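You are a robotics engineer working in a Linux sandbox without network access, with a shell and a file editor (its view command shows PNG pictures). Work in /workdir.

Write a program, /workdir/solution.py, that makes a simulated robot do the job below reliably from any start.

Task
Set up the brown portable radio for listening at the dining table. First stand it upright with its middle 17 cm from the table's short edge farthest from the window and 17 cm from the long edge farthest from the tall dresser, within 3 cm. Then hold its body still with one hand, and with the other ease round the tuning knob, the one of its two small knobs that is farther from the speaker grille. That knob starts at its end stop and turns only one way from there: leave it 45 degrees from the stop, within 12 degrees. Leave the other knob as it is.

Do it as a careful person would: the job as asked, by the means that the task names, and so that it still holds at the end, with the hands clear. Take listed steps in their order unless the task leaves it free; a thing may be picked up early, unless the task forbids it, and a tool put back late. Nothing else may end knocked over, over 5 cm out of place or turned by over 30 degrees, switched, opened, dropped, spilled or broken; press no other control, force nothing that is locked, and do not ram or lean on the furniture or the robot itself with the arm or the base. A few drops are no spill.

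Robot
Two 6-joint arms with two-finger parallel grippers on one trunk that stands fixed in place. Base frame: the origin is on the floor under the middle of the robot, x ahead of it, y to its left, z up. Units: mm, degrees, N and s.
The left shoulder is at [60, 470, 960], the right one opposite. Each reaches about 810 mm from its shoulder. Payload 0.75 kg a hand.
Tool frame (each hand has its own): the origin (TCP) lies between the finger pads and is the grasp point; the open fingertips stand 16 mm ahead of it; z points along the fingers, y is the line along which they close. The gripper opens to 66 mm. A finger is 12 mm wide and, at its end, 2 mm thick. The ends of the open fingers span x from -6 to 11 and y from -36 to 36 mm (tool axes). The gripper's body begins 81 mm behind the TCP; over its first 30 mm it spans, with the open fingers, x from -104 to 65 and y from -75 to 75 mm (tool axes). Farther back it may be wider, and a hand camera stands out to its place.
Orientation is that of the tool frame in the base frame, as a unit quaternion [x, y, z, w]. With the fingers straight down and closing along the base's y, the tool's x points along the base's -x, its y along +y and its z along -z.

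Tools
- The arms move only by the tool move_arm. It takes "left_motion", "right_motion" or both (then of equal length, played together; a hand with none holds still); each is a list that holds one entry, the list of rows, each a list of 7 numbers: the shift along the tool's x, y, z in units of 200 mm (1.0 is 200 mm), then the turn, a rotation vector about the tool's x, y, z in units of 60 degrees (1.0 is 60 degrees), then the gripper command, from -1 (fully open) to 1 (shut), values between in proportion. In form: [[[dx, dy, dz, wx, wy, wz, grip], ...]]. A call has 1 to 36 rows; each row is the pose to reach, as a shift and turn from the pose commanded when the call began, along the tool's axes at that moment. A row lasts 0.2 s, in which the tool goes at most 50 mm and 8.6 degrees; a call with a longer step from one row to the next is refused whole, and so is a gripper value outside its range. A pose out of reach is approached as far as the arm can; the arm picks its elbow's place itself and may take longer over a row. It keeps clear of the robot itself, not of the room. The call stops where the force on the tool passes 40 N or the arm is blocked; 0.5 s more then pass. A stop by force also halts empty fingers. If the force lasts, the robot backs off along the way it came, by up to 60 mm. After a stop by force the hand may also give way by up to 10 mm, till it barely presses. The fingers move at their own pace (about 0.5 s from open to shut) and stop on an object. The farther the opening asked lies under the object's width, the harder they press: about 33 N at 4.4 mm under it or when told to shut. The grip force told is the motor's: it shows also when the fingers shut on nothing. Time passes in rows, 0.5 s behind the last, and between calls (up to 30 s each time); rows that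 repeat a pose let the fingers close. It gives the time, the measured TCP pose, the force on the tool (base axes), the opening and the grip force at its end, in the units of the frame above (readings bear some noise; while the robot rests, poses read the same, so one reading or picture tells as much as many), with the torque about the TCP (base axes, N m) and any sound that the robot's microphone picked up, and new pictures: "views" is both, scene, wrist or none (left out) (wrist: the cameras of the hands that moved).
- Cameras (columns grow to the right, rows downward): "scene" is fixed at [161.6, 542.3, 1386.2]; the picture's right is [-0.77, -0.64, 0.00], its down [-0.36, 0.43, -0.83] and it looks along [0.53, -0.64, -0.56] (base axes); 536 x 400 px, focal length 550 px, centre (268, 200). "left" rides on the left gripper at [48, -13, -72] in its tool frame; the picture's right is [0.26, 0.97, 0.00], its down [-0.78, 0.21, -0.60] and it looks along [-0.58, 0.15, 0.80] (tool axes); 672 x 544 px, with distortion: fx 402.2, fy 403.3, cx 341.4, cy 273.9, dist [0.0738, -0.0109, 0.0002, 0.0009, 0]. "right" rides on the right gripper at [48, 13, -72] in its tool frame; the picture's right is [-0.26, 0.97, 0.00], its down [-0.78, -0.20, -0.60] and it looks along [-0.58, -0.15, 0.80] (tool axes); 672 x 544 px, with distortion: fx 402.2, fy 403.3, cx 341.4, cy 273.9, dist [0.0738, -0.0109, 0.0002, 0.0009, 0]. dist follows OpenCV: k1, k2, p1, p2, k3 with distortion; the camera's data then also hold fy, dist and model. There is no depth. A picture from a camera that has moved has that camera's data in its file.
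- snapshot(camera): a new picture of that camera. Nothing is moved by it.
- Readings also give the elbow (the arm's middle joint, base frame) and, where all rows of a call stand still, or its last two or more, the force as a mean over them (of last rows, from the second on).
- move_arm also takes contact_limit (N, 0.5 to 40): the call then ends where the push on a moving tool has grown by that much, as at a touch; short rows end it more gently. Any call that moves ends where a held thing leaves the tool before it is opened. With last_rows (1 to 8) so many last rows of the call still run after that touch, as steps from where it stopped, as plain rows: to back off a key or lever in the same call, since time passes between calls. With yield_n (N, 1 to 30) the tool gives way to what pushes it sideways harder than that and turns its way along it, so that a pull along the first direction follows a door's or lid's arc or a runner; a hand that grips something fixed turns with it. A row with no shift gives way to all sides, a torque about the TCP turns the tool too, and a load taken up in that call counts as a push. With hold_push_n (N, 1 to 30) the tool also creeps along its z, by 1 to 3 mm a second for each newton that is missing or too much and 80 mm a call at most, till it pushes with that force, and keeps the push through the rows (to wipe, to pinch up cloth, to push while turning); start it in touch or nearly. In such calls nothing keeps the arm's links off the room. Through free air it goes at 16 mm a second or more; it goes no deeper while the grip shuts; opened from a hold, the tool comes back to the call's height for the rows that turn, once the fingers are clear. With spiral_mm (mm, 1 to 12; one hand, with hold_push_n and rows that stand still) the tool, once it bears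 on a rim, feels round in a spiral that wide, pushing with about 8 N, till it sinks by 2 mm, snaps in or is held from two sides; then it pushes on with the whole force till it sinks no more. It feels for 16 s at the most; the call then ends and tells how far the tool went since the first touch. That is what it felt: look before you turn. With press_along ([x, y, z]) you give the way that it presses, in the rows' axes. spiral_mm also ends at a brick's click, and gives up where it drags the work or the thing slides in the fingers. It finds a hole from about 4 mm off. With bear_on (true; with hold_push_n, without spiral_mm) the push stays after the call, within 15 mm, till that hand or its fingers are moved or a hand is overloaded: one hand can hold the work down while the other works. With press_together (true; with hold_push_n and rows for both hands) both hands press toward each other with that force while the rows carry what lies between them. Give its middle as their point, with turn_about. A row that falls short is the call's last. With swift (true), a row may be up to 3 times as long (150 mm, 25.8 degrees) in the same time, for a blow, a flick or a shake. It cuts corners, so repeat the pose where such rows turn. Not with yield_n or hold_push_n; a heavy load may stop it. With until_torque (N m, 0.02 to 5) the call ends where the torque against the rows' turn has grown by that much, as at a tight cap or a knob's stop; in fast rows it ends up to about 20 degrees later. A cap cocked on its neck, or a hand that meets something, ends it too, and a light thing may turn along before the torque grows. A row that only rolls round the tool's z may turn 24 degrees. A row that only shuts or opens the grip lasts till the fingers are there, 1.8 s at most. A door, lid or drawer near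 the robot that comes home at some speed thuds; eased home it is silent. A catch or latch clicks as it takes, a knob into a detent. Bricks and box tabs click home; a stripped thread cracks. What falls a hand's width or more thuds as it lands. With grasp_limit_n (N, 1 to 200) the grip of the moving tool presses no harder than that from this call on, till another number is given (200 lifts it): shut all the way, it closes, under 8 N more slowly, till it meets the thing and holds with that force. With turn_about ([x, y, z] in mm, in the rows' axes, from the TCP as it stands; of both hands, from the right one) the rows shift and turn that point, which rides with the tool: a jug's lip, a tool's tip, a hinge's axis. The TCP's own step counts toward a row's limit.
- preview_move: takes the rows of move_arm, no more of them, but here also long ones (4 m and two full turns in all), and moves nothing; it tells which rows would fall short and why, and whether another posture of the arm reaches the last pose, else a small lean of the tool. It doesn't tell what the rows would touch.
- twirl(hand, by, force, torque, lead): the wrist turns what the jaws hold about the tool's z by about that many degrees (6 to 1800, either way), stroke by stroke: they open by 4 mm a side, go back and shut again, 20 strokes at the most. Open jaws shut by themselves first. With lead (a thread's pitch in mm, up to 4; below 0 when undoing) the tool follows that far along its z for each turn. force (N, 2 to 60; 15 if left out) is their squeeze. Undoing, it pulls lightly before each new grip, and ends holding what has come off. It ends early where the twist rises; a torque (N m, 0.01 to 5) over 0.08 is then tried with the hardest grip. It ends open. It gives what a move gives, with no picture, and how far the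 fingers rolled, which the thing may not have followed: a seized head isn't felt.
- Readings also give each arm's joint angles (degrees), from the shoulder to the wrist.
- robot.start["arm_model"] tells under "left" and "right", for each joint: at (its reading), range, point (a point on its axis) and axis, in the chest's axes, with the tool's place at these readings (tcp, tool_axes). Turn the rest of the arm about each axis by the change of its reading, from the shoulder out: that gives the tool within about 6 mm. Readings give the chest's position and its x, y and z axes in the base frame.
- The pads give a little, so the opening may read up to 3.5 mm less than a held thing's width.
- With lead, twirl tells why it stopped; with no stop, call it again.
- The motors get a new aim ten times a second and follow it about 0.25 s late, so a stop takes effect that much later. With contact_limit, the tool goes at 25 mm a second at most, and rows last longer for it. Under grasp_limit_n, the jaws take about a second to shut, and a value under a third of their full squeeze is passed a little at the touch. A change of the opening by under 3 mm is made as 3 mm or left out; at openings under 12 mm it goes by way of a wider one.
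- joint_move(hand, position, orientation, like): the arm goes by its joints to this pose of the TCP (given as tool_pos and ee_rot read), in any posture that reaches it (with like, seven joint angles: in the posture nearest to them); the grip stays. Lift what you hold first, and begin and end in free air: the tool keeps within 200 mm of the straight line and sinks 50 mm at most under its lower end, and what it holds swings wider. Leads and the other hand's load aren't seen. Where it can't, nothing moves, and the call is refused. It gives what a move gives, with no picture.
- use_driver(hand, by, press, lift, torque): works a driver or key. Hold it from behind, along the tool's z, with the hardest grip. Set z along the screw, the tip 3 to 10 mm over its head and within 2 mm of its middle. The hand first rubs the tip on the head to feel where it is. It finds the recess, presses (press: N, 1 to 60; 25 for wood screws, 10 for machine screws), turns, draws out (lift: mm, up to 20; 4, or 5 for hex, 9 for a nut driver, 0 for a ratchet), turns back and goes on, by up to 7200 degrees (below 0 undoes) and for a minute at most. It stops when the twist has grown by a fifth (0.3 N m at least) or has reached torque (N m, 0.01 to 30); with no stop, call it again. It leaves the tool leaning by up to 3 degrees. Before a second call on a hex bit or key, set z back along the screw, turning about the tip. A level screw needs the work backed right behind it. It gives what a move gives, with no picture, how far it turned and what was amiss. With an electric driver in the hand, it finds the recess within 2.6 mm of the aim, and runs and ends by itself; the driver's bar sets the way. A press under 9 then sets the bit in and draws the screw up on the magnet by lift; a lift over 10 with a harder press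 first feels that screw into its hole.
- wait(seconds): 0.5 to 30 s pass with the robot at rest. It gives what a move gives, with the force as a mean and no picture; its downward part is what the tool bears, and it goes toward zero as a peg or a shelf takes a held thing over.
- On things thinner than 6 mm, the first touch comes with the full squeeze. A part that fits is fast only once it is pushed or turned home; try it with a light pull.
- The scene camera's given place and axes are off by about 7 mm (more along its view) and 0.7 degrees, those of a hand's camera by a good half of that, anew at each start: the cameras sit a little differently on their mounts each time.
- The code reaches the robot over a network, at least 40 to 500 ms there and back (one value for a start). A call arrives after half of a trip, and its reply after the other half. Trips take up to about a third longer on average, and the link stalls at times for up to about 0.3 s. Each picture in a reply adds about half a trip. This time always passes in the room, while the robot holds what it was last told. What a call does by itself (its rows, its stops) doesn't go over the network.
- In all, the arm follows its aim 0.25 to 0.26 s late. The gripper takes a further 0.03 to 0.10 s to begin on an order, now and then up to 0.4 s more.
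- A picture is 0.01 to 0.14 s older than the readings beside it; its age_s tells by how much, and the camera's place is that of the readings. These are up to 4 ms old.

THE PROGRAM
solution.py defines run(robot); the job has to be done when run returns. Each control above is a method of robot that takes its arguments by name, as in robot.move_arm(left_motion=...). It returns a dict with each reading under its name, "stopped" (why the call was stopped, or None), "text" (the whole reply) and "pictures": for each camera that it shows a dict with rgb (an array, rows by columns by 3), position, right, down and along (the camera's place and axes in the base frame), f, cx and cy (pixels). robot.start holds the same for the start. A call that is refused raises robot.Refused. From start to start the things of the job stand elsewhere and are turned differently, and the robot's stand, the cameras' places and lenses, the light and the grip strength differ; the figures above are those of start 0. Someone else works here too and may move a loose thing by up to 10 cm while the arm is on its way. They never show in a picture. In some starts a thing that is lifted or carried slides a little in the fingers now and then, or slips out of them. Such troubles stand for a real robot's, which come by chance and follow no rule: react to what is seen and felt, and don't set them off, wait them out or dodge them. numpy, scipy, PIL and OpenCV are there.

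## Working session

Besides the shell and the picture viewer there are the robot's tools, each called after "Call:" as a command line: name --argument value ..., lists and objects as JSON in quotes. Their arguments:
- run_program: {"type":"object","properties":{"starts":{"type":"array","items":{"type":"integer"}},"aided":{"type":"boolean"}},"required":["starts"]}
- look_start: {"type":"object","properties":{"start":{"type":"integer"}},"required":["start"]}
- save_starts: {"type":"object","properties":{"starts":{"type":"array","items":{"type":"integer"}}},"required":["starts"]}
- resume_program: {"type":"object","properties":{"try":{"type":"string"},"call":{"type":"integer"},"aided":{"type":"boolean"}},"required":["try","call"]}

Start 0 reads:
t: 0.0
left_tool_pos: [317.9, 156.1, 1031.8]
left_ee_rot: [0.001, 1.0, 0.005, -0.004]
left_ft_force: [0.8, -0.4, 1.0]
left_wrist_torque: [-0.02, -0.02, -0.03]
left_finger_gap: 66.1
left_finger_force: 0.0
left_joint angles: [50.6, 9.8, 0.0, 82.9, 0.0, 88.2, 50.5]
left_elbow: [130.0, 385.0, 1246.0]
right_tool_pos: [334.0, -115.7, 1004.3]
right_ee_rot: [-0.001, 1.0, -0.003, -0.005]
right_ft_force: [1.4, 0.9, 0.5]
right_wrist_torque: [-0.01, 0.03, 0.0]
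right_finger_gap: 66.1
right_finger_force: 0.1
right_joint angles: [52.2, 18.4, 0.0, 75.8, 0.2, 86.6, 52.0]
right_elbow: [152.9, -351.1, 1226.2]
chest position: [-0.2, -0.1, 959.8]
chest axes: [[1.0, 0.0002, 0.0], [-0.0002, 1.0, 0.0], [0.0, 0.0, 1.0]]
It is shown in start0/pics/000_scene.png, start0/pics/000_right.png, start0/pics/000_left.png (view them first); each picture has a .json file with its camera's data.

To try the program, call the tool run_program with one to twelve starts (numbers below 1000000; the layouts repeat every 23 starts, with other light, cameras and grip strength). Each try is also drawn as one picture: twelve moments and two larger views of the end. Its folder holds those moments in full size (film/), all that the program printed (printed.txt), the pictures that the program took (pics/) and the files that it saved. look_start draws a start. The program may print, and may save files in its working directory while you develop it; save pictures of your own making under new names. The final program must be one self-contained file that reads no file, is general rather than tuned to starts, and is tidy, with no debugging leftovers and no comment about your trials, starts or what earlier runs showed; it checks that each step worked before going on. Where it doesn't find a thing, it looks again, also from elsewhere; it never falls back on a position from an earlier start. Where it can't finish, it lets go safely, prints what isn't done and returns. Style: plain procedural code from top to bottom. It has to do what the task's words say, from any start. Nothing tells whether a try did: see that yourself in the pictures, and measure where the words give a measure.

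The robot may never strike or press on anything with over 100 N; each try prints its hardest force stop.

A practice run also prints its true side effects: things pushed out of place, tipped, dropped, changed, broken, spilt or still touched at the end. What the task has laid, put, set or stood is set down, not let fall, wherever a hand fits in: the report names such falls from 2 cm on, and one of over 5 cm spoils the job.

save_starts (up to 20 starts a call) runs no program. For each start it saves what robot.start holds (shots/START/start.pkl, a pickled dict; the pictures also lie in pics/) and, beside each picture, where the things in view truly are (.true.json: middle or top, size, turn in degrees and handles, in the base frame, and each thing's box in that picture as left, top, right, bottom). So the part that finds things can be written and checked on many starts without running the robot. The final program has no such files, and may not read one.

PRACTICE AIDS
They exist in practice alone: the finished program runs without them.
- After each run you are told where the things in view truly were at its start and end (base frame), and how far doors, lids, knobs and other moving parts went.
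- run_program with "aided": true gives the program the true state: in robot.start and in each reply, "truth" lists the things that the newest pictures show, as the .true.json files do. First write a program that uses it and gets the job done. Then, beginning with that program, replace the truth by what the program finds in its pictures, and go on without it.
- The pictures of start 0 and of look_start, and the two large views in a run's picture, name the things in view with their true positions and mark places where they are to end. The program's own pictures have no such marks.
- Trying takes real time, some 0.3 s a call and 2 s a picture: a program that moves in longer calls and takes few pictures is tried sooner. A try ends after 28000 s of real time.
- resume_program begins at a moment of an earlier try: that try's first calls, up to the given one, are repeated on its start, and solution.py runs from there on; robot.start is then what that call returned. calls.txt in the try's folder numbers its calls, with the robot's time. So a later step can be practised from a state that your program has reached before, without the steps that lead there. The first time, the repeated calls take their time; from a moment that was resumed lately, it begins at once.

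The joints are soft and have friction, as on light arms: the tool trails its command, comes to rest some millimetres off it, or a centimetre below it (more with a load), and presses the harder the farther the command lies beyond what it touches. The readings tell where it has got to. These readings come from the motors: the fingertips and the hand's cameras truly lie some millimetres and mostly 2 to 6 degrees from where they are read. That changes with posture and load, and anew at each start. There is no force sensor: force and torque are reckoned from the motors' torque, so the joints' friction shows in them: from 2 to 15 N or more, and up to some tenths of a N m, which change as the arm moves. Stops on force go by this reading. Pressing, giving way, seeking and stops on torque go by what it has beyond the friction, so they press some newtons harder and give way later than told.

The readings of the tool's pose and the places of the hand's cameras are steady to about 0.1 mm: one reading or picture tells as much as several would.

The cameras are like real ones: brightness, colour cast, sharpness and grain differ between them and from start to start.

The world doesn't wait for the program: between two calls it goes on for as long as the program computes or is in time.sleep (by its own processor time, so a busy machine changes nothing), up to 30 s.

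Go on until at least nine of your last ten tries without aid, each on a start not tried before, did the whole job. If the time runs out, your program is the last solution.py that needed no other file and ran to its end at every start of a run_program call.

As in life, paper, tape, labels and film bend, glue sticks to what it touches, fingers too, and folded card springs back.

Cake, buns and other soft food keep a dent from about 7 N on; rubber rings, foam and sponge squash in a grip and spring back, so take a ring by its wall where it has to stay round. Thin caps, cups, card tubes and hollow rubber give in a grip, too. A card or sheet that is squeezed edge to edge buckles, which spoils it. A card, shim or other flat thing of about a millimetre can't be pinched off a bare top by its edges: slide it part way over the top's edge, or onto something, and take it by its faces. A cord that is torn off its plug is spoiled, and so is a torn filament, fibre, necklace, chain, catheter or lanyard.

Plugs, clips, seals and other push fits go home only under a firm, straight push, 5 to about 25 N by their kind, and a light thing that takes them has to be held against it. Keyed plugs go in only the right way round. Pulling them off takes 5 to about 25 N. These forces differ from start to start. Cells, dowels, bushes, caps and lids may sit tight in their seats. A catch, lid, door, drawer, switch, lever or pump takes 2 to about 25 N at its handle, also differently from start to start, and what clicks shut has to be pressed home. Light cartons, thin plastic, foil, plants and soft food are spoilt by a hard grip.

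```bash
cd /workdir; ls -laR . | head -50; cat start0/pics/*.json; nproc; python3 -c "import cv2, scipy, numpy; print(cv2.__version__, scipy.__version__, numpy.__version__)"
```

```text
.:
total 16
drwxr-xr-x  4 agent agent 4096 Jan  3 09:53 .
drwxr-xr-x 22 root  root  4096 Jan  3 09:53 ..
drwxr-xr-x  2 agent agent 4096 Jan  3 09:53 pics
drwxr-xr-x  3 agent agent 4096 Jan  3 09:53 start0

./pics:
total 8
drwxr-xr-x 2 agent agent 4096 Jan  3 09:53 .
drwxr-xr-x 4 agent agent 4096 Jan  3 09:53 ..

./start0:
total 12
drwxr-xr-x 3 agent agent 4096 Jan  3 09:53 .
drwxr-xr-x 4 agent agent 4096 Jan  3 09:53 ..
drwxr-xr-x 2 agent agent 4096 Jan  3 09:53 pics

./start0/pics:
total 1244
drwxr-xr-x 2 agent agent   4096 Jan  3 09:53 .
drwxr-xr-x 3 agent agent   4096 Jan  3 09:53 ..
-rw-r--r-- 1 agent agent    272 Jan  1  1970 000_left.json
-rw-r--r-- 1 agent agent 480190 Jan  1  1970 000_left.png
-rw-r--r-- 1 agent agent    277 Jan  1  1970 000_right.json
-rw-r--r-- 1 agent agent 438477 Jan  1  1970 000_right.png
-rw-r--r-- 1 agent agent    197 Jan  1  1970 000_scene.json
-rw-r--r-- 1 agent agent 323827 Jan  1  1970 000_scene.png
{"position": [269.6, 143.1, 1105.0], "right": [-0.255, 0.9668, 0.0143], "down": [0.7815, 0.1974, 0.592], "along": [0.5694, 0.1622, -0.8059], "f": 402.2, "cx": 341.4, "cy": 273.9, "fy": 403.3, "dist": [0.0738, -0.0109, 0.0002, 0.0009, 0], "model": "radial", "age_s": 0.089}{"position": [287.6, -101.7, 1076.8], "right": [0.2534, 0.9673, -0.0086], "down": [0.7824, -0.1997, 0.5899], "along": [0.5689, -0.1563, -0.8074], "f": 402.2, "cx": 341.4, "cy": 273.9, "fy": 403.3, "dist": [0.0738, -0.0109, 0.0002, 0.0009, 0], "model": "radial", "age_s": 0.069}{"position": [161.6, 542.3, 1386.2], "right": [-0.7687, -0.6396, 0.0], "down": [-0.3552, 0.4269, -0.8316], "along":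 [0.5319, -0.6393, -0.5554], "f": 549.5, "cx": 268.0, "cy": 200.0, "age_s": 0.095}2
4.12.0 1.16.1 2.3.5
```

View /workdir/start0/pics/000_scene.png

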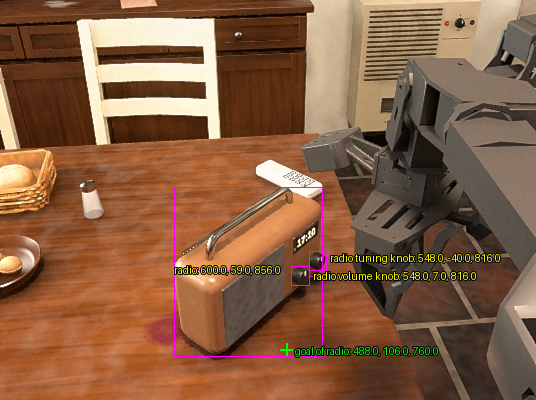

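View /workdir/start0/pics/000_right.png

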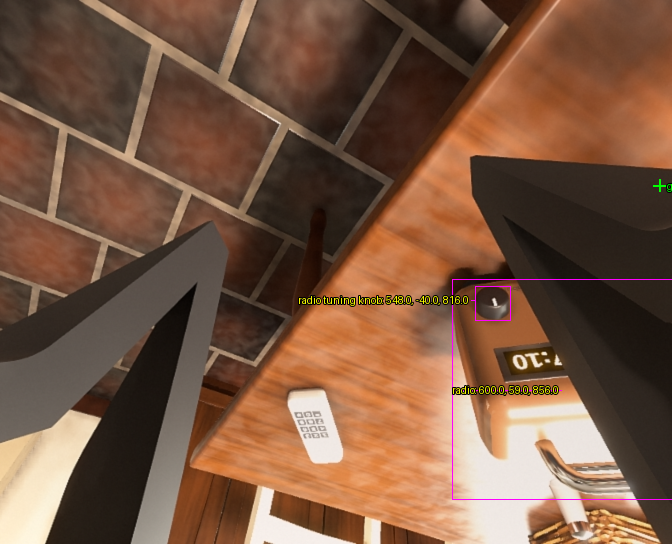

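View /workdir/start0/pics/000_left.png

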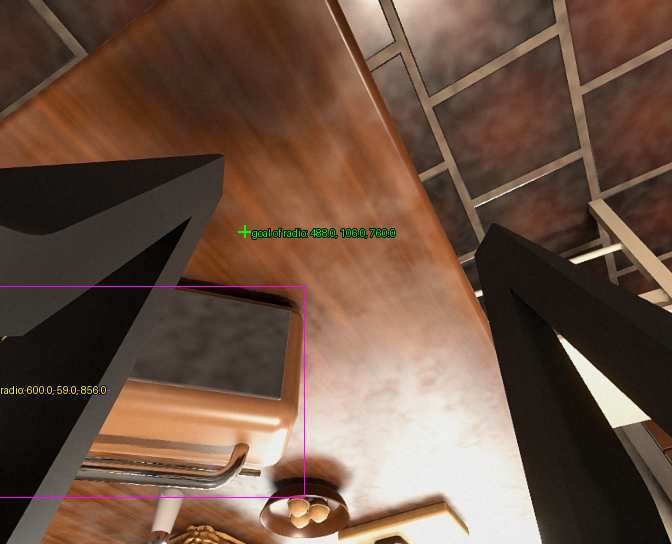

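Call:
save_starts --starts '[0,1,2,3,4,5,6,7,8,9,10,11,12,13,14,15,16,17,18,19]'

```text
shots/0: start.pkl, pics/000_scene.true.json, pics/000_right.true.json, pics/000_left.true.json
shots/1: start.pkl, pics/000_scene.true.json, pics/000_right.true.json, pics/000_left.true.json
shots/2: start.pkl, pics/000_scene.true.json, pics/000_right.true.json, pics/000_left.true.json
shots/3: start.pkl, pics/000_scene.true.json, pics/000_right.true.json, pics/000_left.true.json
shots/4: start.pkl, pics/000_scene.true.json, pics/000_right.true.json, pics/000_left.true.json
shots/5: start.pkl, pics/000_scene.true.json, pics/000_right.true.json, pics/000_left.true.json
shots/6: start.pkl, pics/000_scene.true.json, pics/000_right.true.json, pics/000_left.true.json
shots/7: start.pkl, pics/000_scene.true.json, pics/000_right.true.json, pics/000_left.true.json
shots/8: start.pkl, pics/000_scene.true.json, pics/000_right.true.json, pics/000_left.true.json
shots/9: start.pkl, pics/000_scene.true.json, pics/000_right.true.json, pics/000_left.true.json
shots/10: start.pkl, pics/000_scene.true.json, pics/000_right.true.json, pics/000_left.true.json
shots/11: start.pkl, pics/000_scene.true.json, pics/000_right.true.json, pics/000_left.true.json
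shots/12: start.pkl, pics/000_scene.true.json, pics/000_right.true.json, pics/000_left.true.json
shots/13: start.pkl, pics/000_scene.true.json, pics/000_right.true.json, pics/000_left.true.json
shots/14: start.pkl, pics/000_scene.true.json, pics/000_right.true.json, pics/000_left.true.json
shots/15: start.pkl, pics/000_scene.true.json, pics/000_right.true.json, pics/000_left.true.json
shots/16: start.pkl, pics/000_scene.true.json, pics/000_right.true.json, pics/000_left.true.json
shots/17: start.pkl, pics/000_scene.true.json, pics/000_right.true.json, pics/000_left.true.json
shots/18: start.pkl, pics/000_scene.true.json, pics/000_right.true.json, pics/000_left.true.json
shots/19: start.pkl, pics/000_scene.true.json, pics/000_right.true.json, pics/000_left.true.json
```

Call:
save_starts --starts '[20,21,22,23,24,25,26,27,28,29,30,31,32,33,34,35,36,37,38,39]'

```text
shots/20: start.pkl, pics/000_scene.true.json, pics/000_right.true.json, pics/000_left.true.json
shots/21: start.pkl, pics/000_scene.true.json, pics/000_right.true.json, pics/000_left.true.json
shots/22: start.pkl, pics/000_scene.true.json, pics/000_right.true.json, pics/000_left.true.json
shots/23: start.pkl, pics/000_scene.true.json, pics/000_right.true.json, pics/000_left.true.json
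shots/24: start.pkl, pics/000_scene.true.json, pics/000_right.true.json, pics/000_left.true.json
shots/25: start.pkl, pics/000_scene.true.json, pics/000_right.true.json, pics/000_left.true.json
shots/26: start.pkl, pics/000_scene.true.json, pics/000_right.true.json, pics/000_left.true.json
shots/27: start.pkl, pics/000_scene.true.json, pics/000_right.true.json, pics/000_left.true.json
shots/28: start.pkl, pics/000_scene.true.json, pics/000_right.true.json, pics/000_left.true.json
shots/29: start.pkl, pics/000_scene.true.json, pics/000_right.true.json, pics/000_left.true.json
shots/30: start.pkl, pics/000_scene.true.json, pics/000_right.true.json, pics/000_left.true.json
shots/31: start.pkl, pics/000_scene.true.json, pics/000_right.true.json, pics/000_left.true.json
shots/32: start.pkl, pics/000_scene.true.json, pics/000_right.true.json, pics/000_left.true.json
shots/33: start.pkl, pics/000_scene.true.json, pics/000_right.true.json, pics/000_left.true.json
shots/34: start.pkl, pics/000_scene.true.json, pics/000_right.true.json, pics/000_left.true.json
shots/35: start.pkl, pics/000_scene.true.json, pics/000_right.true.json, pics/000_left.true.json
shots/36: start.pkl, pics/000_scene.true.json, pics/000_right.true.json, pics/000_left.true.json
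shots/37: start.pkl, pics/000_scene.true.json, pics/000_right.true.json, pics/000_left.true.json
shots/38: start.pkl, pics/000_scene.true.json, pics/000_right.true.json, pics/000_left.true.json
shots/39: start.pkl, pics/000_scene.true.json, pics/000_right.true.json, pics/000_left.true.json
```

```bash
cd /workdir; ls shots/0 shots/0/pics; cat shots/0/pics/*.true.json; python3 -c "
import pickle
d=pickle.load(open('shots/0/start.pkl','rb'))
for k,v in d.items():
    if k=='pictures':
        for c,p in v.items(): print(c,{a:(b.shape if a=='rgb' else b) for a,b in p.items()})
    else: print(k,repr(v))
"
```

```text
shots/0:
pics
start.pkl

shots/0/pics:
000_left.json
000_left.png
000_left.true.json
000_right.json
000_right.png
000_right.true.json
000_scene.json
000_scene.png
000_scene.true.json
{"time_s": 0.0, "things": [{"name": "radio", "centre": [600.0, 59.0, 856.0], "size": [260.0, 86.0, 192.0], "yaw": -90.0, "tilt": 0, "foot_top_z": [760.0, 952.0], "handles": [[600.0, 59.0, 944.0]], "box": [-7, 286, 304, 497]}, {"name": "dining table", "top": [1096.0, 318.0, 760.0], "size": [1420.0, 820.0], "yaw": -135.0}, {"name": "radio tuning knob", "centre": [548.0, -40.0, 816.0], "handles": [[547.0, -40.0, 816.0]], "moves": "turns", "axis": [1.0, 0.0, 0.0], "pivot": [557.0, -40.0, 816.0], "now": 0.0, "shut_open": [0.0, 270.0]}, {"name": "radio volume knob", "centre": [548.0, 7.0, 816.0], "handles": [[547.0, 7.0, 816.0]], "moves": "turns", "axis": [1.0, 0.0, 0.0], "pivot": [557.0, 7.0, 816.0], "now": 0.0, "shut_open": [0.0, 270.0]}]}{"time_s": 0.0, "things": [{"name": "radio", "centre": [600.0, 59.0, 856.0], "size": [260.0, 86.0, 192.0], "yaw": -90.0, "tilt": 0, "foot_top_z": [760.0, 952.0], "handles": [[600.0, 59.0, 944.0]], "box": [452, 279, 692, 499]}, {"name": "dining table",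 "top": [1096.0, 318.0, 760.0], "size": [1420.0, 820.0], "yaw": -135.0}, {"name": "radio tuning knob", "centre": [548.0, -40.0, 816.0], "handles": [[547.0, -40.0, 816.0]], "moves": "turns", "axis": [1.0, 0.0, 0.0], "pivot": [557.0, -40.0, 816.0], "now": 0.0, "shut_open": [0.0, 270.0], "box": [475, 286, 510, 320]}, {"name": "radio volume knob", "centre": [548.0, 7.0, 816.0], "handles": [[547.0, 7.0, 816.0]], "moves": "turns", "axis": [1.0, 0.0, 0.0], "pivot": [557.0, 7.0, 816.0], "now": 0.0, "shut_open": [0.0, 270.0]}]}{"time_s": 0.0, "things": [{"name": "radio", "centre": [600.0, 59.0, 856.0], "size": [260.0, 86.0, 192.0], "yaw": -90.0, "tilt": 0, "foot_top_z": [760.0, 952.0], "handles": [[600.0, 59.0, 944.0]], "box": [174, 187, 322, 356]}, {"name": "dining table", "top": [1096.0, 318.0, 760.0], "size": [1420.0, 820.0], "yaw": -135.0}, {"name": "radio tuning knob", "centre": [548.0, -40.0, 816.0], "handles": [[547.0, -40.0, 816.0]], "moves": "turns", "axis": [1.0, 0.0, 0.0], "pivot": [557.0, -40.0, 816.0], "now": 0.0, "shut_open": [0.0, 270.0], "box": [309, 251, 326, 270]}, {"name": "radio volume knob", "centre": [548.0, 7.0, 816.0], "handles": [[547.0, 7.0, 816.0]], "moves": "turns", "axis": [1.0, 0.0, 0.0], "pivot": [557.0, 7.0, 816.0], "now": 0.0, "shut_open": [0.0, 270.0], "box": [291, 266, 309, 285]}]}stopped None
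text 't: 0.0\nleft_tool_pos: [317.9, 156.1, 1031.8]\nleft_ee_rot: [0.001, 1.0, 0.005, -0.004]\nleft_ft_force: [0.8, -0.4, 1.0]\nleft_wrist_torque: [-0.02, -0.02, -0.03]\nleft_finger_gap: 66.1\nleft_finger_force: 0.0\nleft_joint angles: [50.6, 9.8, 0.0, 82.9, 0.0, 88.2, 50.5]\nleft_elbow: [130.0, 385.0, 1246.0]\nright_tool_pos: [334.0, -115.7, 1004.3]\nright_ee_rot: [-0.001, 1.0, -0.003, -0.005]\nright_ft_force: [1.4, 0.9, 0.5]\nright_wrist_torque: [-0.01, 0.03, 0.0]\nright_finger_gap: 66.1\nright_finger_force: 0.1\nright_joint angles: [52.2, 18.4, 0.0, 75.8, 0.2, 86.6, 52.0]\nright_elbow: [152.9, -351.1, 1226.2]\nchest position: [-0.2, -0.1, 959.8]\nchest axes: [[1.0, 0.0002, 0.0], [-0.0002, 1.0, 0.0], [0.0, 0.0, 1.0]]'
t 0.0
left_tool_pos [317.9, 156.1, 1031.8]
left_ee_rot [0.001, 1.0, 0.005, -0.004]
left_ft_force [0.8, -0.4, 1.0]
left_wrist_torque [-0.02, -0.02, -0.03]
left_finger_gap 66.1
left_finger_force 0.0
left_joint angles [50.6, 9.8, 0.0, 82.9, 0.0, 88.2, 50.5]
left_elbow [130.0, 385.0, 1246.0]
right_tool_pos [334.0, -115.7, 1004.3]
right_ee_rot [-0.001, 1.0, -0.003, -0.005]
right_ft_force [1.4, 0.9, 0.5]
right_wrist_torque [-0.01, 0.03, 0.0]
right_finger_gap 66.1
right_finger_force 0.1
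right_joint angles [52.2, 18.4, 0.0, 75.8, 0.2, 86.6, 52.0]
right_elbow [152.9, -351.1, 1226.2]
chest position [-0.2, -0.1, 959.8]
chest axes [[1.0, 0.0002, 0.0], [-0.0002, 1.0, 0.0], [0.0, 0.0, 1.0]]
scene {'position': array([ 161.6,  542.3, 1386.2]), 'right': array([-0.7687, -0.6396,  0.    ]), 'down': array([-0.3552,  0.4269, -0.8316]), 'along': array([ 0.5319, -0.6393, -0.5554]), 'f': 549.5, 'cx': 268.0, 'cy': 200.0, 'age_s': 0.095, 'rgb': (400, 536, 3)}
right {'position': array([ 287.6, -101.7, 1076.8]), 'right': array([ 0.2534,  0.9673, -0.0086]), 'down': array([ 0.7824, -0.1997,  0.5899]), 'along': array([ 0.5689, -0.1563, -0.8074]), 'f': 402.2, 'cx': 341.4, 'cy': 273.9, 'fy': 403.3, 'dist': array([ 0.0738, -0.0109,  0.0002,  0.0009,  0.    ]), 'model': 'radial', 'age_s': 0.069, 'rgb': (544, 672, 3)}
left {'position': array([ 269.6,  143.1, 1105. ]), 'right': array([-0.255 ,  0.9668,  0.0143]), 'down': array([0.7815, 0.1974, 0.592 ]), 'along': array([ 0.5694,  0.1622, -0.8059]), 'f': 402.2, 'cx': 341.4, 'cy': 273.9, 'fy': 403.3, 'dist': array([ 0.0738, -0.0109,  0.0002,  0.0009,  0.    ]), 'model': 'radial', 'age_s': 0.089, 'rgb': (544, 672, 3)}
arm_model {'left': {'at': [50.58, 9.78, 0.0, 82.88, 0.04, 88.18, 50.47], 'range': [[-175.0, 175.0], [-104.0, 70.0], [0.0, 0.0], [2.0, 178.0], [-175.0, 175.0], [-105.0, 126.0], [-175.0, 175.0]], 'point': [[60.0, 470.0, -48.1], [60.0, 470.0, 0.0], [60.0, 470.0, 0.0], [129.6, 385.3, 285.5], [256.5, 230.9, 276.2], [319.9, 153.8, 271.6], [318.9, 154.9, 166.8]], 'axis': [[0.0, 0.0, -1.0], [0.7726, 0.6349, 0.0], [0.0, 0.0, 0.0], [0.7726, 0.6349, 0.0], [-0.6343, 0.7717, 0.0465], [0.7725, 0.635, -0.0008], [0.0099, -0.0109, 0.9999]], 'slides': [False, False, False, False, False, False, False], 'tcp': [318.0, 155.9, 71.9], 'tool_axes':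 [[-1.0, 0.0012, 0.0092], [0.0013, 0.9999, 0.0109], [-0.0091, 0.0109, -0.9999]]}, 'right': {'at': [52.17, 18.39, 0.0, 75.79, 0.25, 86.55, 51.98], 'range': [[-175.0, 175.0], [-104.0, 70.0], [0.0, 0.0], [2.0, 178.0], [-175.0, 175.0], [-105.0, 126.0], [-175.0, 175.0]], 'point': [[60.0, -470.0, -48.0], [60.0, -470.0, 0.0], [60.0, -470.0, 0.0], [152.7, -350.6, 265.9], [275.1, -193.1, 251.3], [336.2, -114.3, 244.1], [335.1, -115.1, 139.3]], 'axis': [[0.0, 0.0, 1.0], [-0.7898, 0.6134, 0.0], [0.0, 0.0, 0.0], [-0.7898, 0.6134, 0.0], [0.6117, 0.7877, -0.0728], [-0.7896, 0.6136, 0.0043], [-0.0112, -0.0074, -0.9999]], 'slides': [False, False, False, False, False, False, False], 'tcp': [334.1, -115.8, 44.3], 'tool_axes': [[-0.9999, -0.0021, 0.0104], [-0.0022, 1.0, -0.0074], [-0.0104, -0.0074, -0.9999]]}}
```

```bash
cd /workdir; mkdir -p tmp; cat > tmp/summ.py <<'E'
import pickle, json, numpy as np, cv2
from PIL import Image
ims=[]
for s in range(40):
    d=pickle.load(open(f'shots/{s}/start.pkl','rb'))
    t=json.load(open(f'shots/{s}/pics/000_scene.true.json'))
    th={x['name']:x for x in t['things']}
    r=th['radio']; T=th.get('dining table')
    k=th.get('radio tuning knob');v=th.get('radio volume knob')
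    print(s,r['centre'],r['size'],r['yaw'],r['tilt'],'| T',T and (T['top'],T['size'],T['yaw']),'| k',k and (k['centre'],k['axis'],k['now'],k['shut_open']), v and (v['centre'],v['now']), [n for n in th if n not in ('radio','dining table','radio tuning knob','radio volume knob')])
    p=d['pictures']['scene']
    print('     ',p['position'],p['along'],p['f'],d['left_tool_pos'],d['right_tool_pos'],d['chest position'])
    im=p['rgb'].copy(); cv2.putText(im,str(s),(5,25),0,0.9,(0,255,0),2)
    ims.append(im)
for j in range(4):
    sub=ims[j*12:j*12+12]
    while len(sub)<12: sub.append(np.zeros_like(ims[0]))
    Image.fromarray(np.vstack([np.hstack(sub[i*3:i*3+3]) for i in range(4)])).save(f'tmp/sheet{j}.png')
E
python3 tmp/summ.py
```

```text
0 [600.0, 59.0, 856.0] [260.0, 86.0, 192.0] -90.0 0 | T ([1096.0, 318.0, 760.0], [1420.0, 820.0], -135.0) | k ([548.0, -40.0, 816.0], [1.0, 0.0, 0.0], 0.0, [0.0, 270.0]) ([548.0, 7.0, 816.0], 0.0) []
      [ 161.6  542.3 1386.2] [ 0.5319 -0.6393 -0.5554] 549.5 [317.9, 156.1, 1031.8] [334.0, -115.7, 1004.3] [-0.2, -0.1, 959.8]
1 [523.0, -64.0, 856.0] [260.0, 86.0, 192.0] -90.0 0 | T ([1061.0, 283.0, 760.0], [1420.0, 820.0], -135.0) | k ([472.0, -163.0, 816.0], [1.0, 0.0, 0.0], 0.0, [0.0, 270.0]) ([472.0, -116.0, 816.0], 0.0) []
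      [-392.5 -583.5 1488.9] [ 0.6977  0.5291 -0.483 ] 549.5 [341.0, 95.6, 1020.6] [339.3, -245.0, 1091.5] [0.1, 0.0, 959.9]
2 [600.0, -22.0, 856.0] [260.0, 86.0, 192.0] -90.0 0 | T ([1061.0, 283.0, 760.0], [1420.0, 820.0], -135.0) | k ([548.0, -121.0, 816.0], [1.0, 0.0, 0.0], 0.0, [0.0, 270.0]) ([548.0, -74.0, 816.0], 0.0) []
      [ 160.5  311.7 1528.2] [ 0.3589 -0.4875 -0.7959] 549.5 [281.6, 69.9, 1069.1] [315.8, -160.6, 1048.1] [-0.0, -0.0, 959.9]
3 [477.0, 182.0, 856.0] [260.0, 86.0, 192.0] -90.0 0 | T ([1096.0, 318.0, 760.0], [1420.0, 820.0], -135.0) | k ([426.0, 84.0, 816.0], [1.0, 0.0, 0.0], 0.0, [0.0, 270.0]) ([426.0, 130.0, 816.0], 0.0) []
      [ -98.8  353.2 1494.4] [ 0.6228 -0.3508 -0.6993] 549.5 [335.8, 291.9, 1076.1] [350.8, -43.9, 983.5] [-0.0, 0.0, 960.0]
4 [531.0, 116.0, 856.0] [260.0, 86.0, 192.0] -90.0 0 | T ([1061.0, 283.0, 760.0], [1420.0, 820.0], -135.0) | k ([480.0, 17.0, 816.0], [1.0, 0.0, 0.0], 0.0, [0.0, 270.0]) ([480.0, 64.0, 816.0], 0.0) []
      [-123.7  443.1 1311.5] [ 0.6718 -0.5874 -0.4512] 549.5 [410.8, 258.4, 982.2] [339.0, -102.7, 1020.1] [-0.0, 0.0, 959.9]
5 [520.0, -13.0, 856.0] [260.0, 86.0, 192.0] -90.0 0 | T ([1061.0, 283.0, 760.0], [1420.0, 820.0], -135.0) | k ([468.0, -112.0, 816.0], [1.0, 0.0, 0.0], 0.0, [0.0, 270.0]) ([468.0, -65.0, 816.0], 0.0) []
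      [-162.2 -887.5 1339.6] [ 0.4838  0.8025 -0.3491] 549.5 [342.5, 91.2, 997.9] [321.3, -148.1, 1056.2] [0.1, -0.1, 960.0]
6 [455.0, 110.0, 856.0] [260.0, 86.0, 192.0] -90.0 0 | T ([1061.0, 212.0, 760.0], [1420.0, 820.0], -135.0) | k ([404.0, 11.0, 816.0], [1.0, 0.0, 0.0], 0.0, [0.0, 270.0]) ([404.0, 58.0, 816.0], 0.0) []
      [ -31.6  349.  1536.2] [ 0.4518 -0.496  -0.7415] 549.5 [338.8, 245.6, 1013.8] [329.7, -128.7, 1049.6] [0.0, 0.0, 960.1]
7 [455.0, -18.0, 856.0] [260.0, 86.0, 192.0] -90.0 0 | T ([1061.0, 283.0, 760.0], [1420.0, 820.0], -135.0) | k ([404.0, -116.0, 816.0], [1.0, 0.0, 0.0], 0.0, [0.0, 270.0]) ([404.0, -70.0, 816.0], 0.0) []
      [-109.8 -492.5 1358.8] [ 0.5089  0.6865 -0.5194] 549.5 [341.4, 94.8, 1031.8] [366.6, -201.2, 1033.8] [0.1, -0.0, 960.0]
8 [523.0, 237.0, 856.0] [260.0, 86.0, 192.0] -90.0 0 | T ([1096.0, 318.0, 760.0], [1420.0, 820.0], -135.0) | k ([472.0, 138.0, 816.0], [1.0, 0.0, 0.0], 0.0, [0.0, 270.0]) ([472.0, 185.0, 816.0], 0.0) []
      [-146.3  514.7 1306.2] [ 0.6737 -0.5911 -0.4435] 549.5 [428.9, 367.4, 1037.1] [287.7, -34.5, 1050.4] [-0.1, -0.1, 960.0]
9 [456.0, -1.0, 856.0] [260.0, 86.0, 192.0] -90.0 0 | T ([1131.0, 212.0, 760.0], [1420.0, 820.0], -135.0) | k ([405.0, -100.0, 816.0], [1.0, 0.0, 0.0], 0.0, [0.0, 270.0]) ([405.0, -53.0, 816.0], 0.0) []
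      [ -80.5 -373.8 1483.5] [ 0.5815  0.427  -0.6925] 549.5 [330.5, 128.3, 1041.6] [379.7, -274.8, 1083.5] [-0.2, -0.1, 960.1]
10 [600.0, 216.0, 856.0] [260.0, 86.0, 192.0] -90.0 0 | T ([1061.0, 283.0, 760.0], [1420.0, 820.0], -135.0) | k ([549.0, 118.0, 816.0], [1.0, 0.0, 0.0], 0.0, [0.0, 270.0]) ([549.0, 164.0, 816.0], 0.0) ['cordless phone']
      [  27.6  900.5 1607.6] [ 0.3903 -0.7091 -0.5873] 549.5 [338.5, 246.4, 1050.2] [347.1, -67.8, 960.3] [-0.1, 0.0, 960.0]
11 [581.0, -3.0, 856.0] [260.0, 86.0, 192.0] -90.0 0 | T None | k ([529.0, -102.0, 816.0], [1.0, 0.0, 0.0], 0.0, [0.0, 270.0]) ([529.0, -55.0, 816.0], 0.0) []
      [  61.1 -635.9 1126. ] [ 0.5036  0.833  -0.2293] 549.5 [331.1, 126.1, 985.4] [324.9, -141.2, 1034.0] [0.1, 0.0, 960.0]
12 [537.0, -1.0, 856.0] [260.0, 86.0, 192.0] -90.0 0 | T None | k ([485.0, -100.0, 816.0], [1.0, 0.0, 0.0], 0.0, [0.0, 270.0]) ([485.0, -53.0, 816.0], 0.0) []
      [-354.6 -540.5 1775.7] [ 0.5572  0.5442 -0.6272] 549.5 [353.9, 685.1, 1033.1] [362.4, -207.1, 1016.1] [0.2, 0.2, 960.1]
13 [544.0, 23.0, 856.0] [260.0, 86.0, 192.0] -90.0 0 | T None | k ([493.0, -75.0, 816.0], [1.0, 0.0, 0.0], 0.0, [0.0, 270.0]) ([493.0, -29.0, 816.0], 0.0) []
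      [ -322.1 -1061.   1731.7] [ 0.4788  0.7152 -0.5092] 549.5 [338.5, 104.1, 988.4] [326.3, -136.6, 1000.6] [0.0, -0.2, 960.1]
14 [521.0, 199.0, 856.0] [260.0, 86.0, 192.0] -90.0 0 | T ([1061.0, 283.0, 760.0], [1420.0, 820.0], -135.0) | k ([470.0, 101.0, 816.0], [1.0, 0.0, 0.0], 0.0, [0.0, 270.0]) ([470.0, 147.0, 816.0], 0.0) []
      [ 143.1  807.1 1097.2] [ 0.3186 -0.9301 -0.1829] 549.5 [333.1, 253.2, 1082.4] [347.0, -67.8, 960.7] [0.1, -0.0, 960.0]
15 [567.0, 22.0, 856.0] [260.0, 86.0, 192.0] -90.0 0 | T None | k ([516.0, -77.0, 816.0], [1.0, 0.0, 0.0], 0.0, [0.0, 270.0]) ([516.0, -30.0, 816.0], 0.0) []
      [-349.1 -399.3 1118.1] [ 0.7976  0.5754 -0.1809] 549.5 [348.7, 687.9, 954.8] [353.1, -223.9, 1029.0] [-0.0, 0.2, 960.1]
16 [636.0, 170.0, 856.0] [260.0, 86.0, 192.0] -90.0 0 | T ([1096.0, 318.0, 760.0], [1420.0, 820.0], -135.0) | k ([585.0, 72.0, 816.0], [1.0, 0.0, 0.0], 0.0, [0.0, 270.0]) ([585.0, 118.0, 816.0], 0.0) []
      [ 224.9  803.2 1056.5] [ 0.3475 -0.9293 -0.1253] 549.5 [334.4, 251.4, 1026.8] [287.3, -39.8, 1046.2] [-0.1, -0.0, 960.0]
17 [523.0, 28.0, 856.0] [260.0, 86.0, 192.0] -90.0 0 | T ([1131.0, 354.0, 760.0], [1420.0, 820.0], -135.0) | k ([471.0, -70.0, 816.0], [1.0, 0.0, 0.0], 0.0, [0.0, 270.0]) ([471.0, -24.0, 816.0], 0.0) []
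      [ 109.8  669.1 1058.8] [ 0.3419 -0.9317 -0.1228] 549.5 [310.2, 171.8, 1063.7] [320.6, -150.2, 1037.2] [0.1, 0.1, 960.0]
18 [571.0, 215.0, 856.0] [260.0, 86.0, 192.0] -90.0 0 | T ([1096.0, 318.0, 760.0], [1420.0, 820.0], -135.0) | k ([519.0, 116.0, 816.0], [1.0, 0.0, 0.0], 0.0, [0.0, 270.0]) ([519.0, 163.0, 816.0], 0.0) []
      [ 149.8  659.8 1395.5] [ 0.4813 -0.6383 -0.6008] 549.5 [382.3, 279.5, 1052.5] [353.2, -27.0, 987.9] [-0.1, 0.1, 960.0]
19 [384.0, 69.0, 856.0] [260.0, 86.0, 192.0] -90.0 0 | T ([1061.0, 283.0, 760.0], [1420.0, 820.0], -135.0) | k ([333.0, -30.0, 816.0], [1.0, 0.0, 0.0], 0.0, [0.0, 270.0]) ([333.0, 17.0, 816.0], 0.0) []
      [ -84.   436.  1468.8] [ 0.3737 -0.6247 -0.6856] 549.5 [311.0, 170.5, 1054.5] [281.0, -72.5, 1039.5] [-0.0, -0.1, 960.0]
20 [554.0, 154.0, 856.0] [260.0, 86.0, 192.0] -90.0 0 | T ([1096.0, 318.0, 760.0], [1420.0, 820.0], -135.0) | k ([503.0, 55.0, 816.0], [1.0, 0.0, 0.0], 0.0, [0.0, 270.0]) ([503.0, 102.0, 816.0], 0.0) []
      [  54.1  400.3 1522.2] [ 0.4413 -0.5027 -0.7433] 549.5 [392.3, 314.6, 1043.1] [286.7, -44.0, 1045.5] [0.0, 0.0, 960.1]
21 [503.0, 191.0, 856.0] [260.0, 86.0, 192.0] -90.0 0 | T ([1061.0, 283.0, 760.0], [1420.0, 820.0], -135.0) | k ([451.0, 92.0, 816.0], [1.0, 0.0, 0.0], 0.0, [0.0, 270.0]) ([451.0, 139.0, 816.0], 0.0) []
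      [  -7.5  415.8 1522.1] [ 0.5244 -0.4364 -0.7312] 535.3 [328.7, 319.5, 1007.1] [283.4, -63.2, 1084.8] [0.0, 0.0, 960.0]
22 [568.0, 91.0, 856.0] [260.0, 86.0, 192.0] -90.0 0 | T ([1061.0, 283.0, 760.0], [1420.0, 820.0], -135.0) | k ([517.0, -8.0, 816.0], [1.0, 0.0, 0.0], 0.0, [0.0, 270.0]) ([517.0, 39.0, 816.0], 0.0) []
      [-184.7  547.9 1696.5] [ 0.5762 -0.4827 -0.6595] 549.5 [325.4, 139.8, 1008.7] [336.8, -108.8, 1002.3] [-0.1, 0.0, 960.0]
23 [600.0, 59.0, 856.0] [260.0, 86.0, 192.0] -90.0 0 | T ([1096.0, 318.0, 760.0], [1420.0, 820.0], -135.0) | k ([548.0, -40.0, 816.0], [1.0, 0.0, 0.0], 0.0, [0.0, 270.0]) ([548.0, 7.0, 816.0], 0.0) []
      [ 186.3 -368.8 1512.6] [ 0.4736  0.4921 -0.7304] 549.5 [324.9, 140.6, 1029.9] [275.9, -88.7, 1074.0] [-0.0, 0.1, 960.0]
24 [523.0, -64.0, 856.0] [260.0, 86.0, 192.0] -90.0 0 | T ([1061.0, 283.0, 760.0], [1420.0, 820.0], -135.0) | k ([472.0, -163.0, 816.0], [1.0, 0.0, 0.0], 0.0, [0.0, 270.0]) ([472.0, -116.0, 816.0], 0.0) []
      [  36.2 -443.8 1459.5] [ 0.4125  0.6087 -0.6777] 549.5 [274.1, 95.8, 1080.6] [331.3, -255.6, 1073.5] [-0.0, 0.0, 960.0]
25 [600.0, -22.0, 856.0] [260.0, 86.0, 192.0] -90.0 0 | T ([1061.0, 283.0, 760.0], [1420.0, 820.0], -135.0) | k ([548.0, -121.0, 816.0], [1.0, 0.0, 0.0], 0.0, [0.0, 270.0]) ([548.0, -74.0, 816.0], 0.0) []
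      [ 123.  -386.4 1484.1] [ 0.4173  0.5421 -0.7293] 549.5 [331.9, 123.0, 992.1] [322.7, -146.5, 1061.8] [-0.1, -0.0, 960.1]
26 [477.0, 182.0, 856.0] [260.0, 86.0, 192.0] -90.0 0 | T ([1096.0, 318.0, 760.0], [1420.0, 820.0], -135.0) | k ([426.0, 84.0, 816.0], [1.0, 0.0, 0.0], 0.0, [0.0, 270.0]) ([426.0, 130.0, 816.0], 0.0) []
      [-131.4  466.6 1391.7] [ 0.5712 -0.5748 -0.5859] 549.5 [346.1, 236.0, 1083.6] [345.7, -74.6, 989.6] [0.0, 0.1, 960.2]
27 [531.0, 116.0, 856.0] [260.0, 86.0, 192.0] -90.0 0 | T ([1061.0, 283.0, 760.0], [1420.0, 820.0], -135.0) | k ([480.0, 17.0, 816.0], [1.0, 0.0, 0.0], 0.0, [0.0, 270.0]) ([480.0, 64.0, 816.0], 0.0) []
      [  60.8 -597.6 1120.9] [ 0.4766  0.846  -0.2391] 549.5 [318.9, 154.8, 1040.3] [338.1, -104.8, 1030.5] [0.0, -0.0, 960.0]
28 [520.0, -13.0, 856.0] [260.0, 86.0, 192.0] -90.0 0 | T ([1061.0, 283.0, 760.0], [1420.0, 820.0], -135.0) | k ([468.0, -112.0, 816.0], [1.0, 0.0, 0.0], 0.0, [0.0, 270.0]) ([468.0, -65.0, 816.0], 0.0) ['cordless phone']
      [-102.1 -436.9 1331.5] [ 0.6183  0.6105 -0.495 ] 549.5 [336.6, 110.0, 985.3] [378.6, -175.9, 1003.0] [-0.0, -0.0, 959.9]
29 [455.0, 110.0, 856.0] [260.0, 86.0, 192.0] -90.0 0 | T ([1061.0, 212.0, 760.0], [1420.0, 820.0], -135.0) | k ([404.0, 11.0, 816.0], [1.0, 0.0, 0.0], 0.0, [0.0, 270.0]) ([404.0, 58.0, 816.0], 0.0) []
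      [ -41.5  424.8 1483.2] [ 0.4599 -0.5833 -0.6695] 549.5 [364.1, 261.6, 998.5] [339.4, -100.9, 1038.5] [-0.0, -0.0, 959.9]
30 [455.0, -18.0, 856.0] [260.0, 86.0, 192.0] -90.0 0 | T ([1061.0, 283.0, 760.0], [1420.0, 820.0], -135.0) | k ([404.0, -116.0, 816.0], [1.0, 0.0, 0.0], 0.0, [0.0, 270.0]) ([404.0, -70.0, 816.0], 0.0) []
      [ -91.1 -539.2 1323.3] [ 0.459   0.7308 -0.5052] 549.5 [275.9, 90.5, 1077.0] [264.1, -119.4, 1073.2] [-0.1, -0.0, 960.0]
31 [523.0, 237.0, 856.0] [260.0, 86.0, 192.0] -90.0 0 | T ([1096.0, 318.0, 760.0], [1420.0, 820.0], -135.0) | k ([472.0, 138.0, 816.0], [1.0, 0.0, 0.0], 0.0, [0.0, 270.0]) ([472.0, 185.0, 816.0], 0.0) []
      [  42.6  792.9 1144.9] [ 0.4569 -0.8541 -0.2483] 531.6 [332.3, 349.2, 1012.1] [353.4, -1.9, 958.2] [0.0, -0.1, 960.0]
32 [456.0, -1.0, 856.0] [260.0, 86.0, 192.0] -90.0 0 | T None | k ([405.0, -100.0, 816.0], [1.0, 0.0, 0.0], 0.0, [0.0, 270.0]) ([405.0, -53.0, 816.0], 0.0) []
      [-116.7 -494.1 1335.3] [ 0.4945  0.6794 -0.5422] 549.5 [332.9, 121.7, 992.6] [261.7, -125.7, 1072.6] [-0.0, 0.1, 960.1]
33 [600.0, 216.0, 856.0] [260.0, 86.0, 192.0] -90.0 0 | T ([1061.0, 283.0, 760.0], [1420.0, 820.0], -135.0) | k ([549.0, 118.0, 816.0], [1.0, 0.0, 0.0], 0.0, [0.0, 270.0]) ([549.0, 164.0, 816.0], 0.0) ['cordless phone']
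      [-219.3  544.3 1711.1] [ 0.6389 -0.3826 -0.6674] 549.5 [330.4, 257.1, 1079.4] [349.7, -53.1, 983.6] [0.1, 0.1, 960.0]
34 [581.0, -3.0, 856.0] [260.0, 86.0, 192.0] -90.0 0 | T ([1096.0, 247.0, 760.0], [1420.0, 820.0], -135.0) | k ([529.0, -102.0, 816.0], [1.0, 0.0, 0.0], 0.0, [0.0, 270.0]) ([529.0, -55.0, 816.0], 0.0) []
      [ 128.7 -336.4 1543.9] [ 0.3742  0.4673 -0.801 ] 549.5 [334.7, 117.2, 1044.6] [403.7, -231.4, 998.9] [0.0, -0.1, 960.0]
35 [537.0, -1.0, 856.0] [260.0, 86.0, 192.0] -90.0 0 | T ([1061.0, 141.0, 760.0], [1420.0, 820.0], -135.0) | k ([485.0, -100.0, 816.0], [1.0, 0.0, 0.0], 0.0, [0.0, 270.0]) ([485.0, -53.0, 816.0], 0.0) []
      [  31.7 -607.  1250.7] [ 0.4471  0.8028 -0.3945] 549.5 [336.2, 109.5, 1000.0] [311.5, -166.6, 1041.0] [-0.1, 0.0, 960.0]
36 [544.0, 23.0, 856.0] [260.0, 86.0, 192.0] -90.0 0 | T ([1061.0, 142.0, 760.0], [1420.0, 820.0], -135.0) | k ([493.0, -75.0, 816.0], [1.0, 0.0, 0.0], 0.0, [0.0, 270.0]) ([493.0, -29.0, 816.0], 0.0) []
      [ 133.6  666.  1062.8] [ 0.3383 -0.9317 -0.1319] 549.5 [334.2, 117.3, 997.0] [360.6, -211.8, 1043.2] [0.1, 0.1, 960.0]
37 [521.0, 200.0, 856.0] [260.0, 86.0, 192.0] -90.0 0 | T None | k ([470.0, 101.0, 816.0], [1.0, 0.0, 0.0], 0.0, [0.0, 270.0]) ([470.0, 147.0, 816.0], 0.0) []
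      [-145.6  490.2 1308.4] [ 0.6726 -0.5901 -0.4466] 549.5 [450.5, 355.9, 1008.7] [288.2, -34.9, 1045.2] [0.1, 0.2, 959.9]
38 [567.0, 22.0, 856.0] [260.0, 86.0, 192.0] -90.0 0 | T ([1061.0, 71.0, 760.0], [1420.0, 820.0], -135.0) | k ([516.0, -77.0, 816.0], [1.0, 0.0, 0.0], 0.0, [0.0, 270.0]) ([516.0, -30.0, 816.0], 0.0) []
      [ 196.9 -714.6 1068.8] [ 0.2436  0.958  -0.1514] 549.5 [340.6, 96.4, 1035.2] [372.6, -189.3, 1010.0] [0.3, 0.1, 960.1]
39 [636.0, 170.0, 856.0] [260.0, 86.0, 192.0] -90.0 0 | T ([1096.0, 318.0, 760.0], [1420.0, 820.0], -135.0) | k ([585.0, 72.0, 816.0], [1.0, 0.0, 0.0], 0.0, [0.0, 270.0]) ([585.0, 118.0, 816.0], 0.0) []
      [ 118.2  637.1 1317. ] [ 0.5163 -0.7251 -0.4556] 549.5 [338.8, 245.4, 1078.9] [288.8, -28.9, 1036.5] [-0.0, -0.1, 959.9]
```

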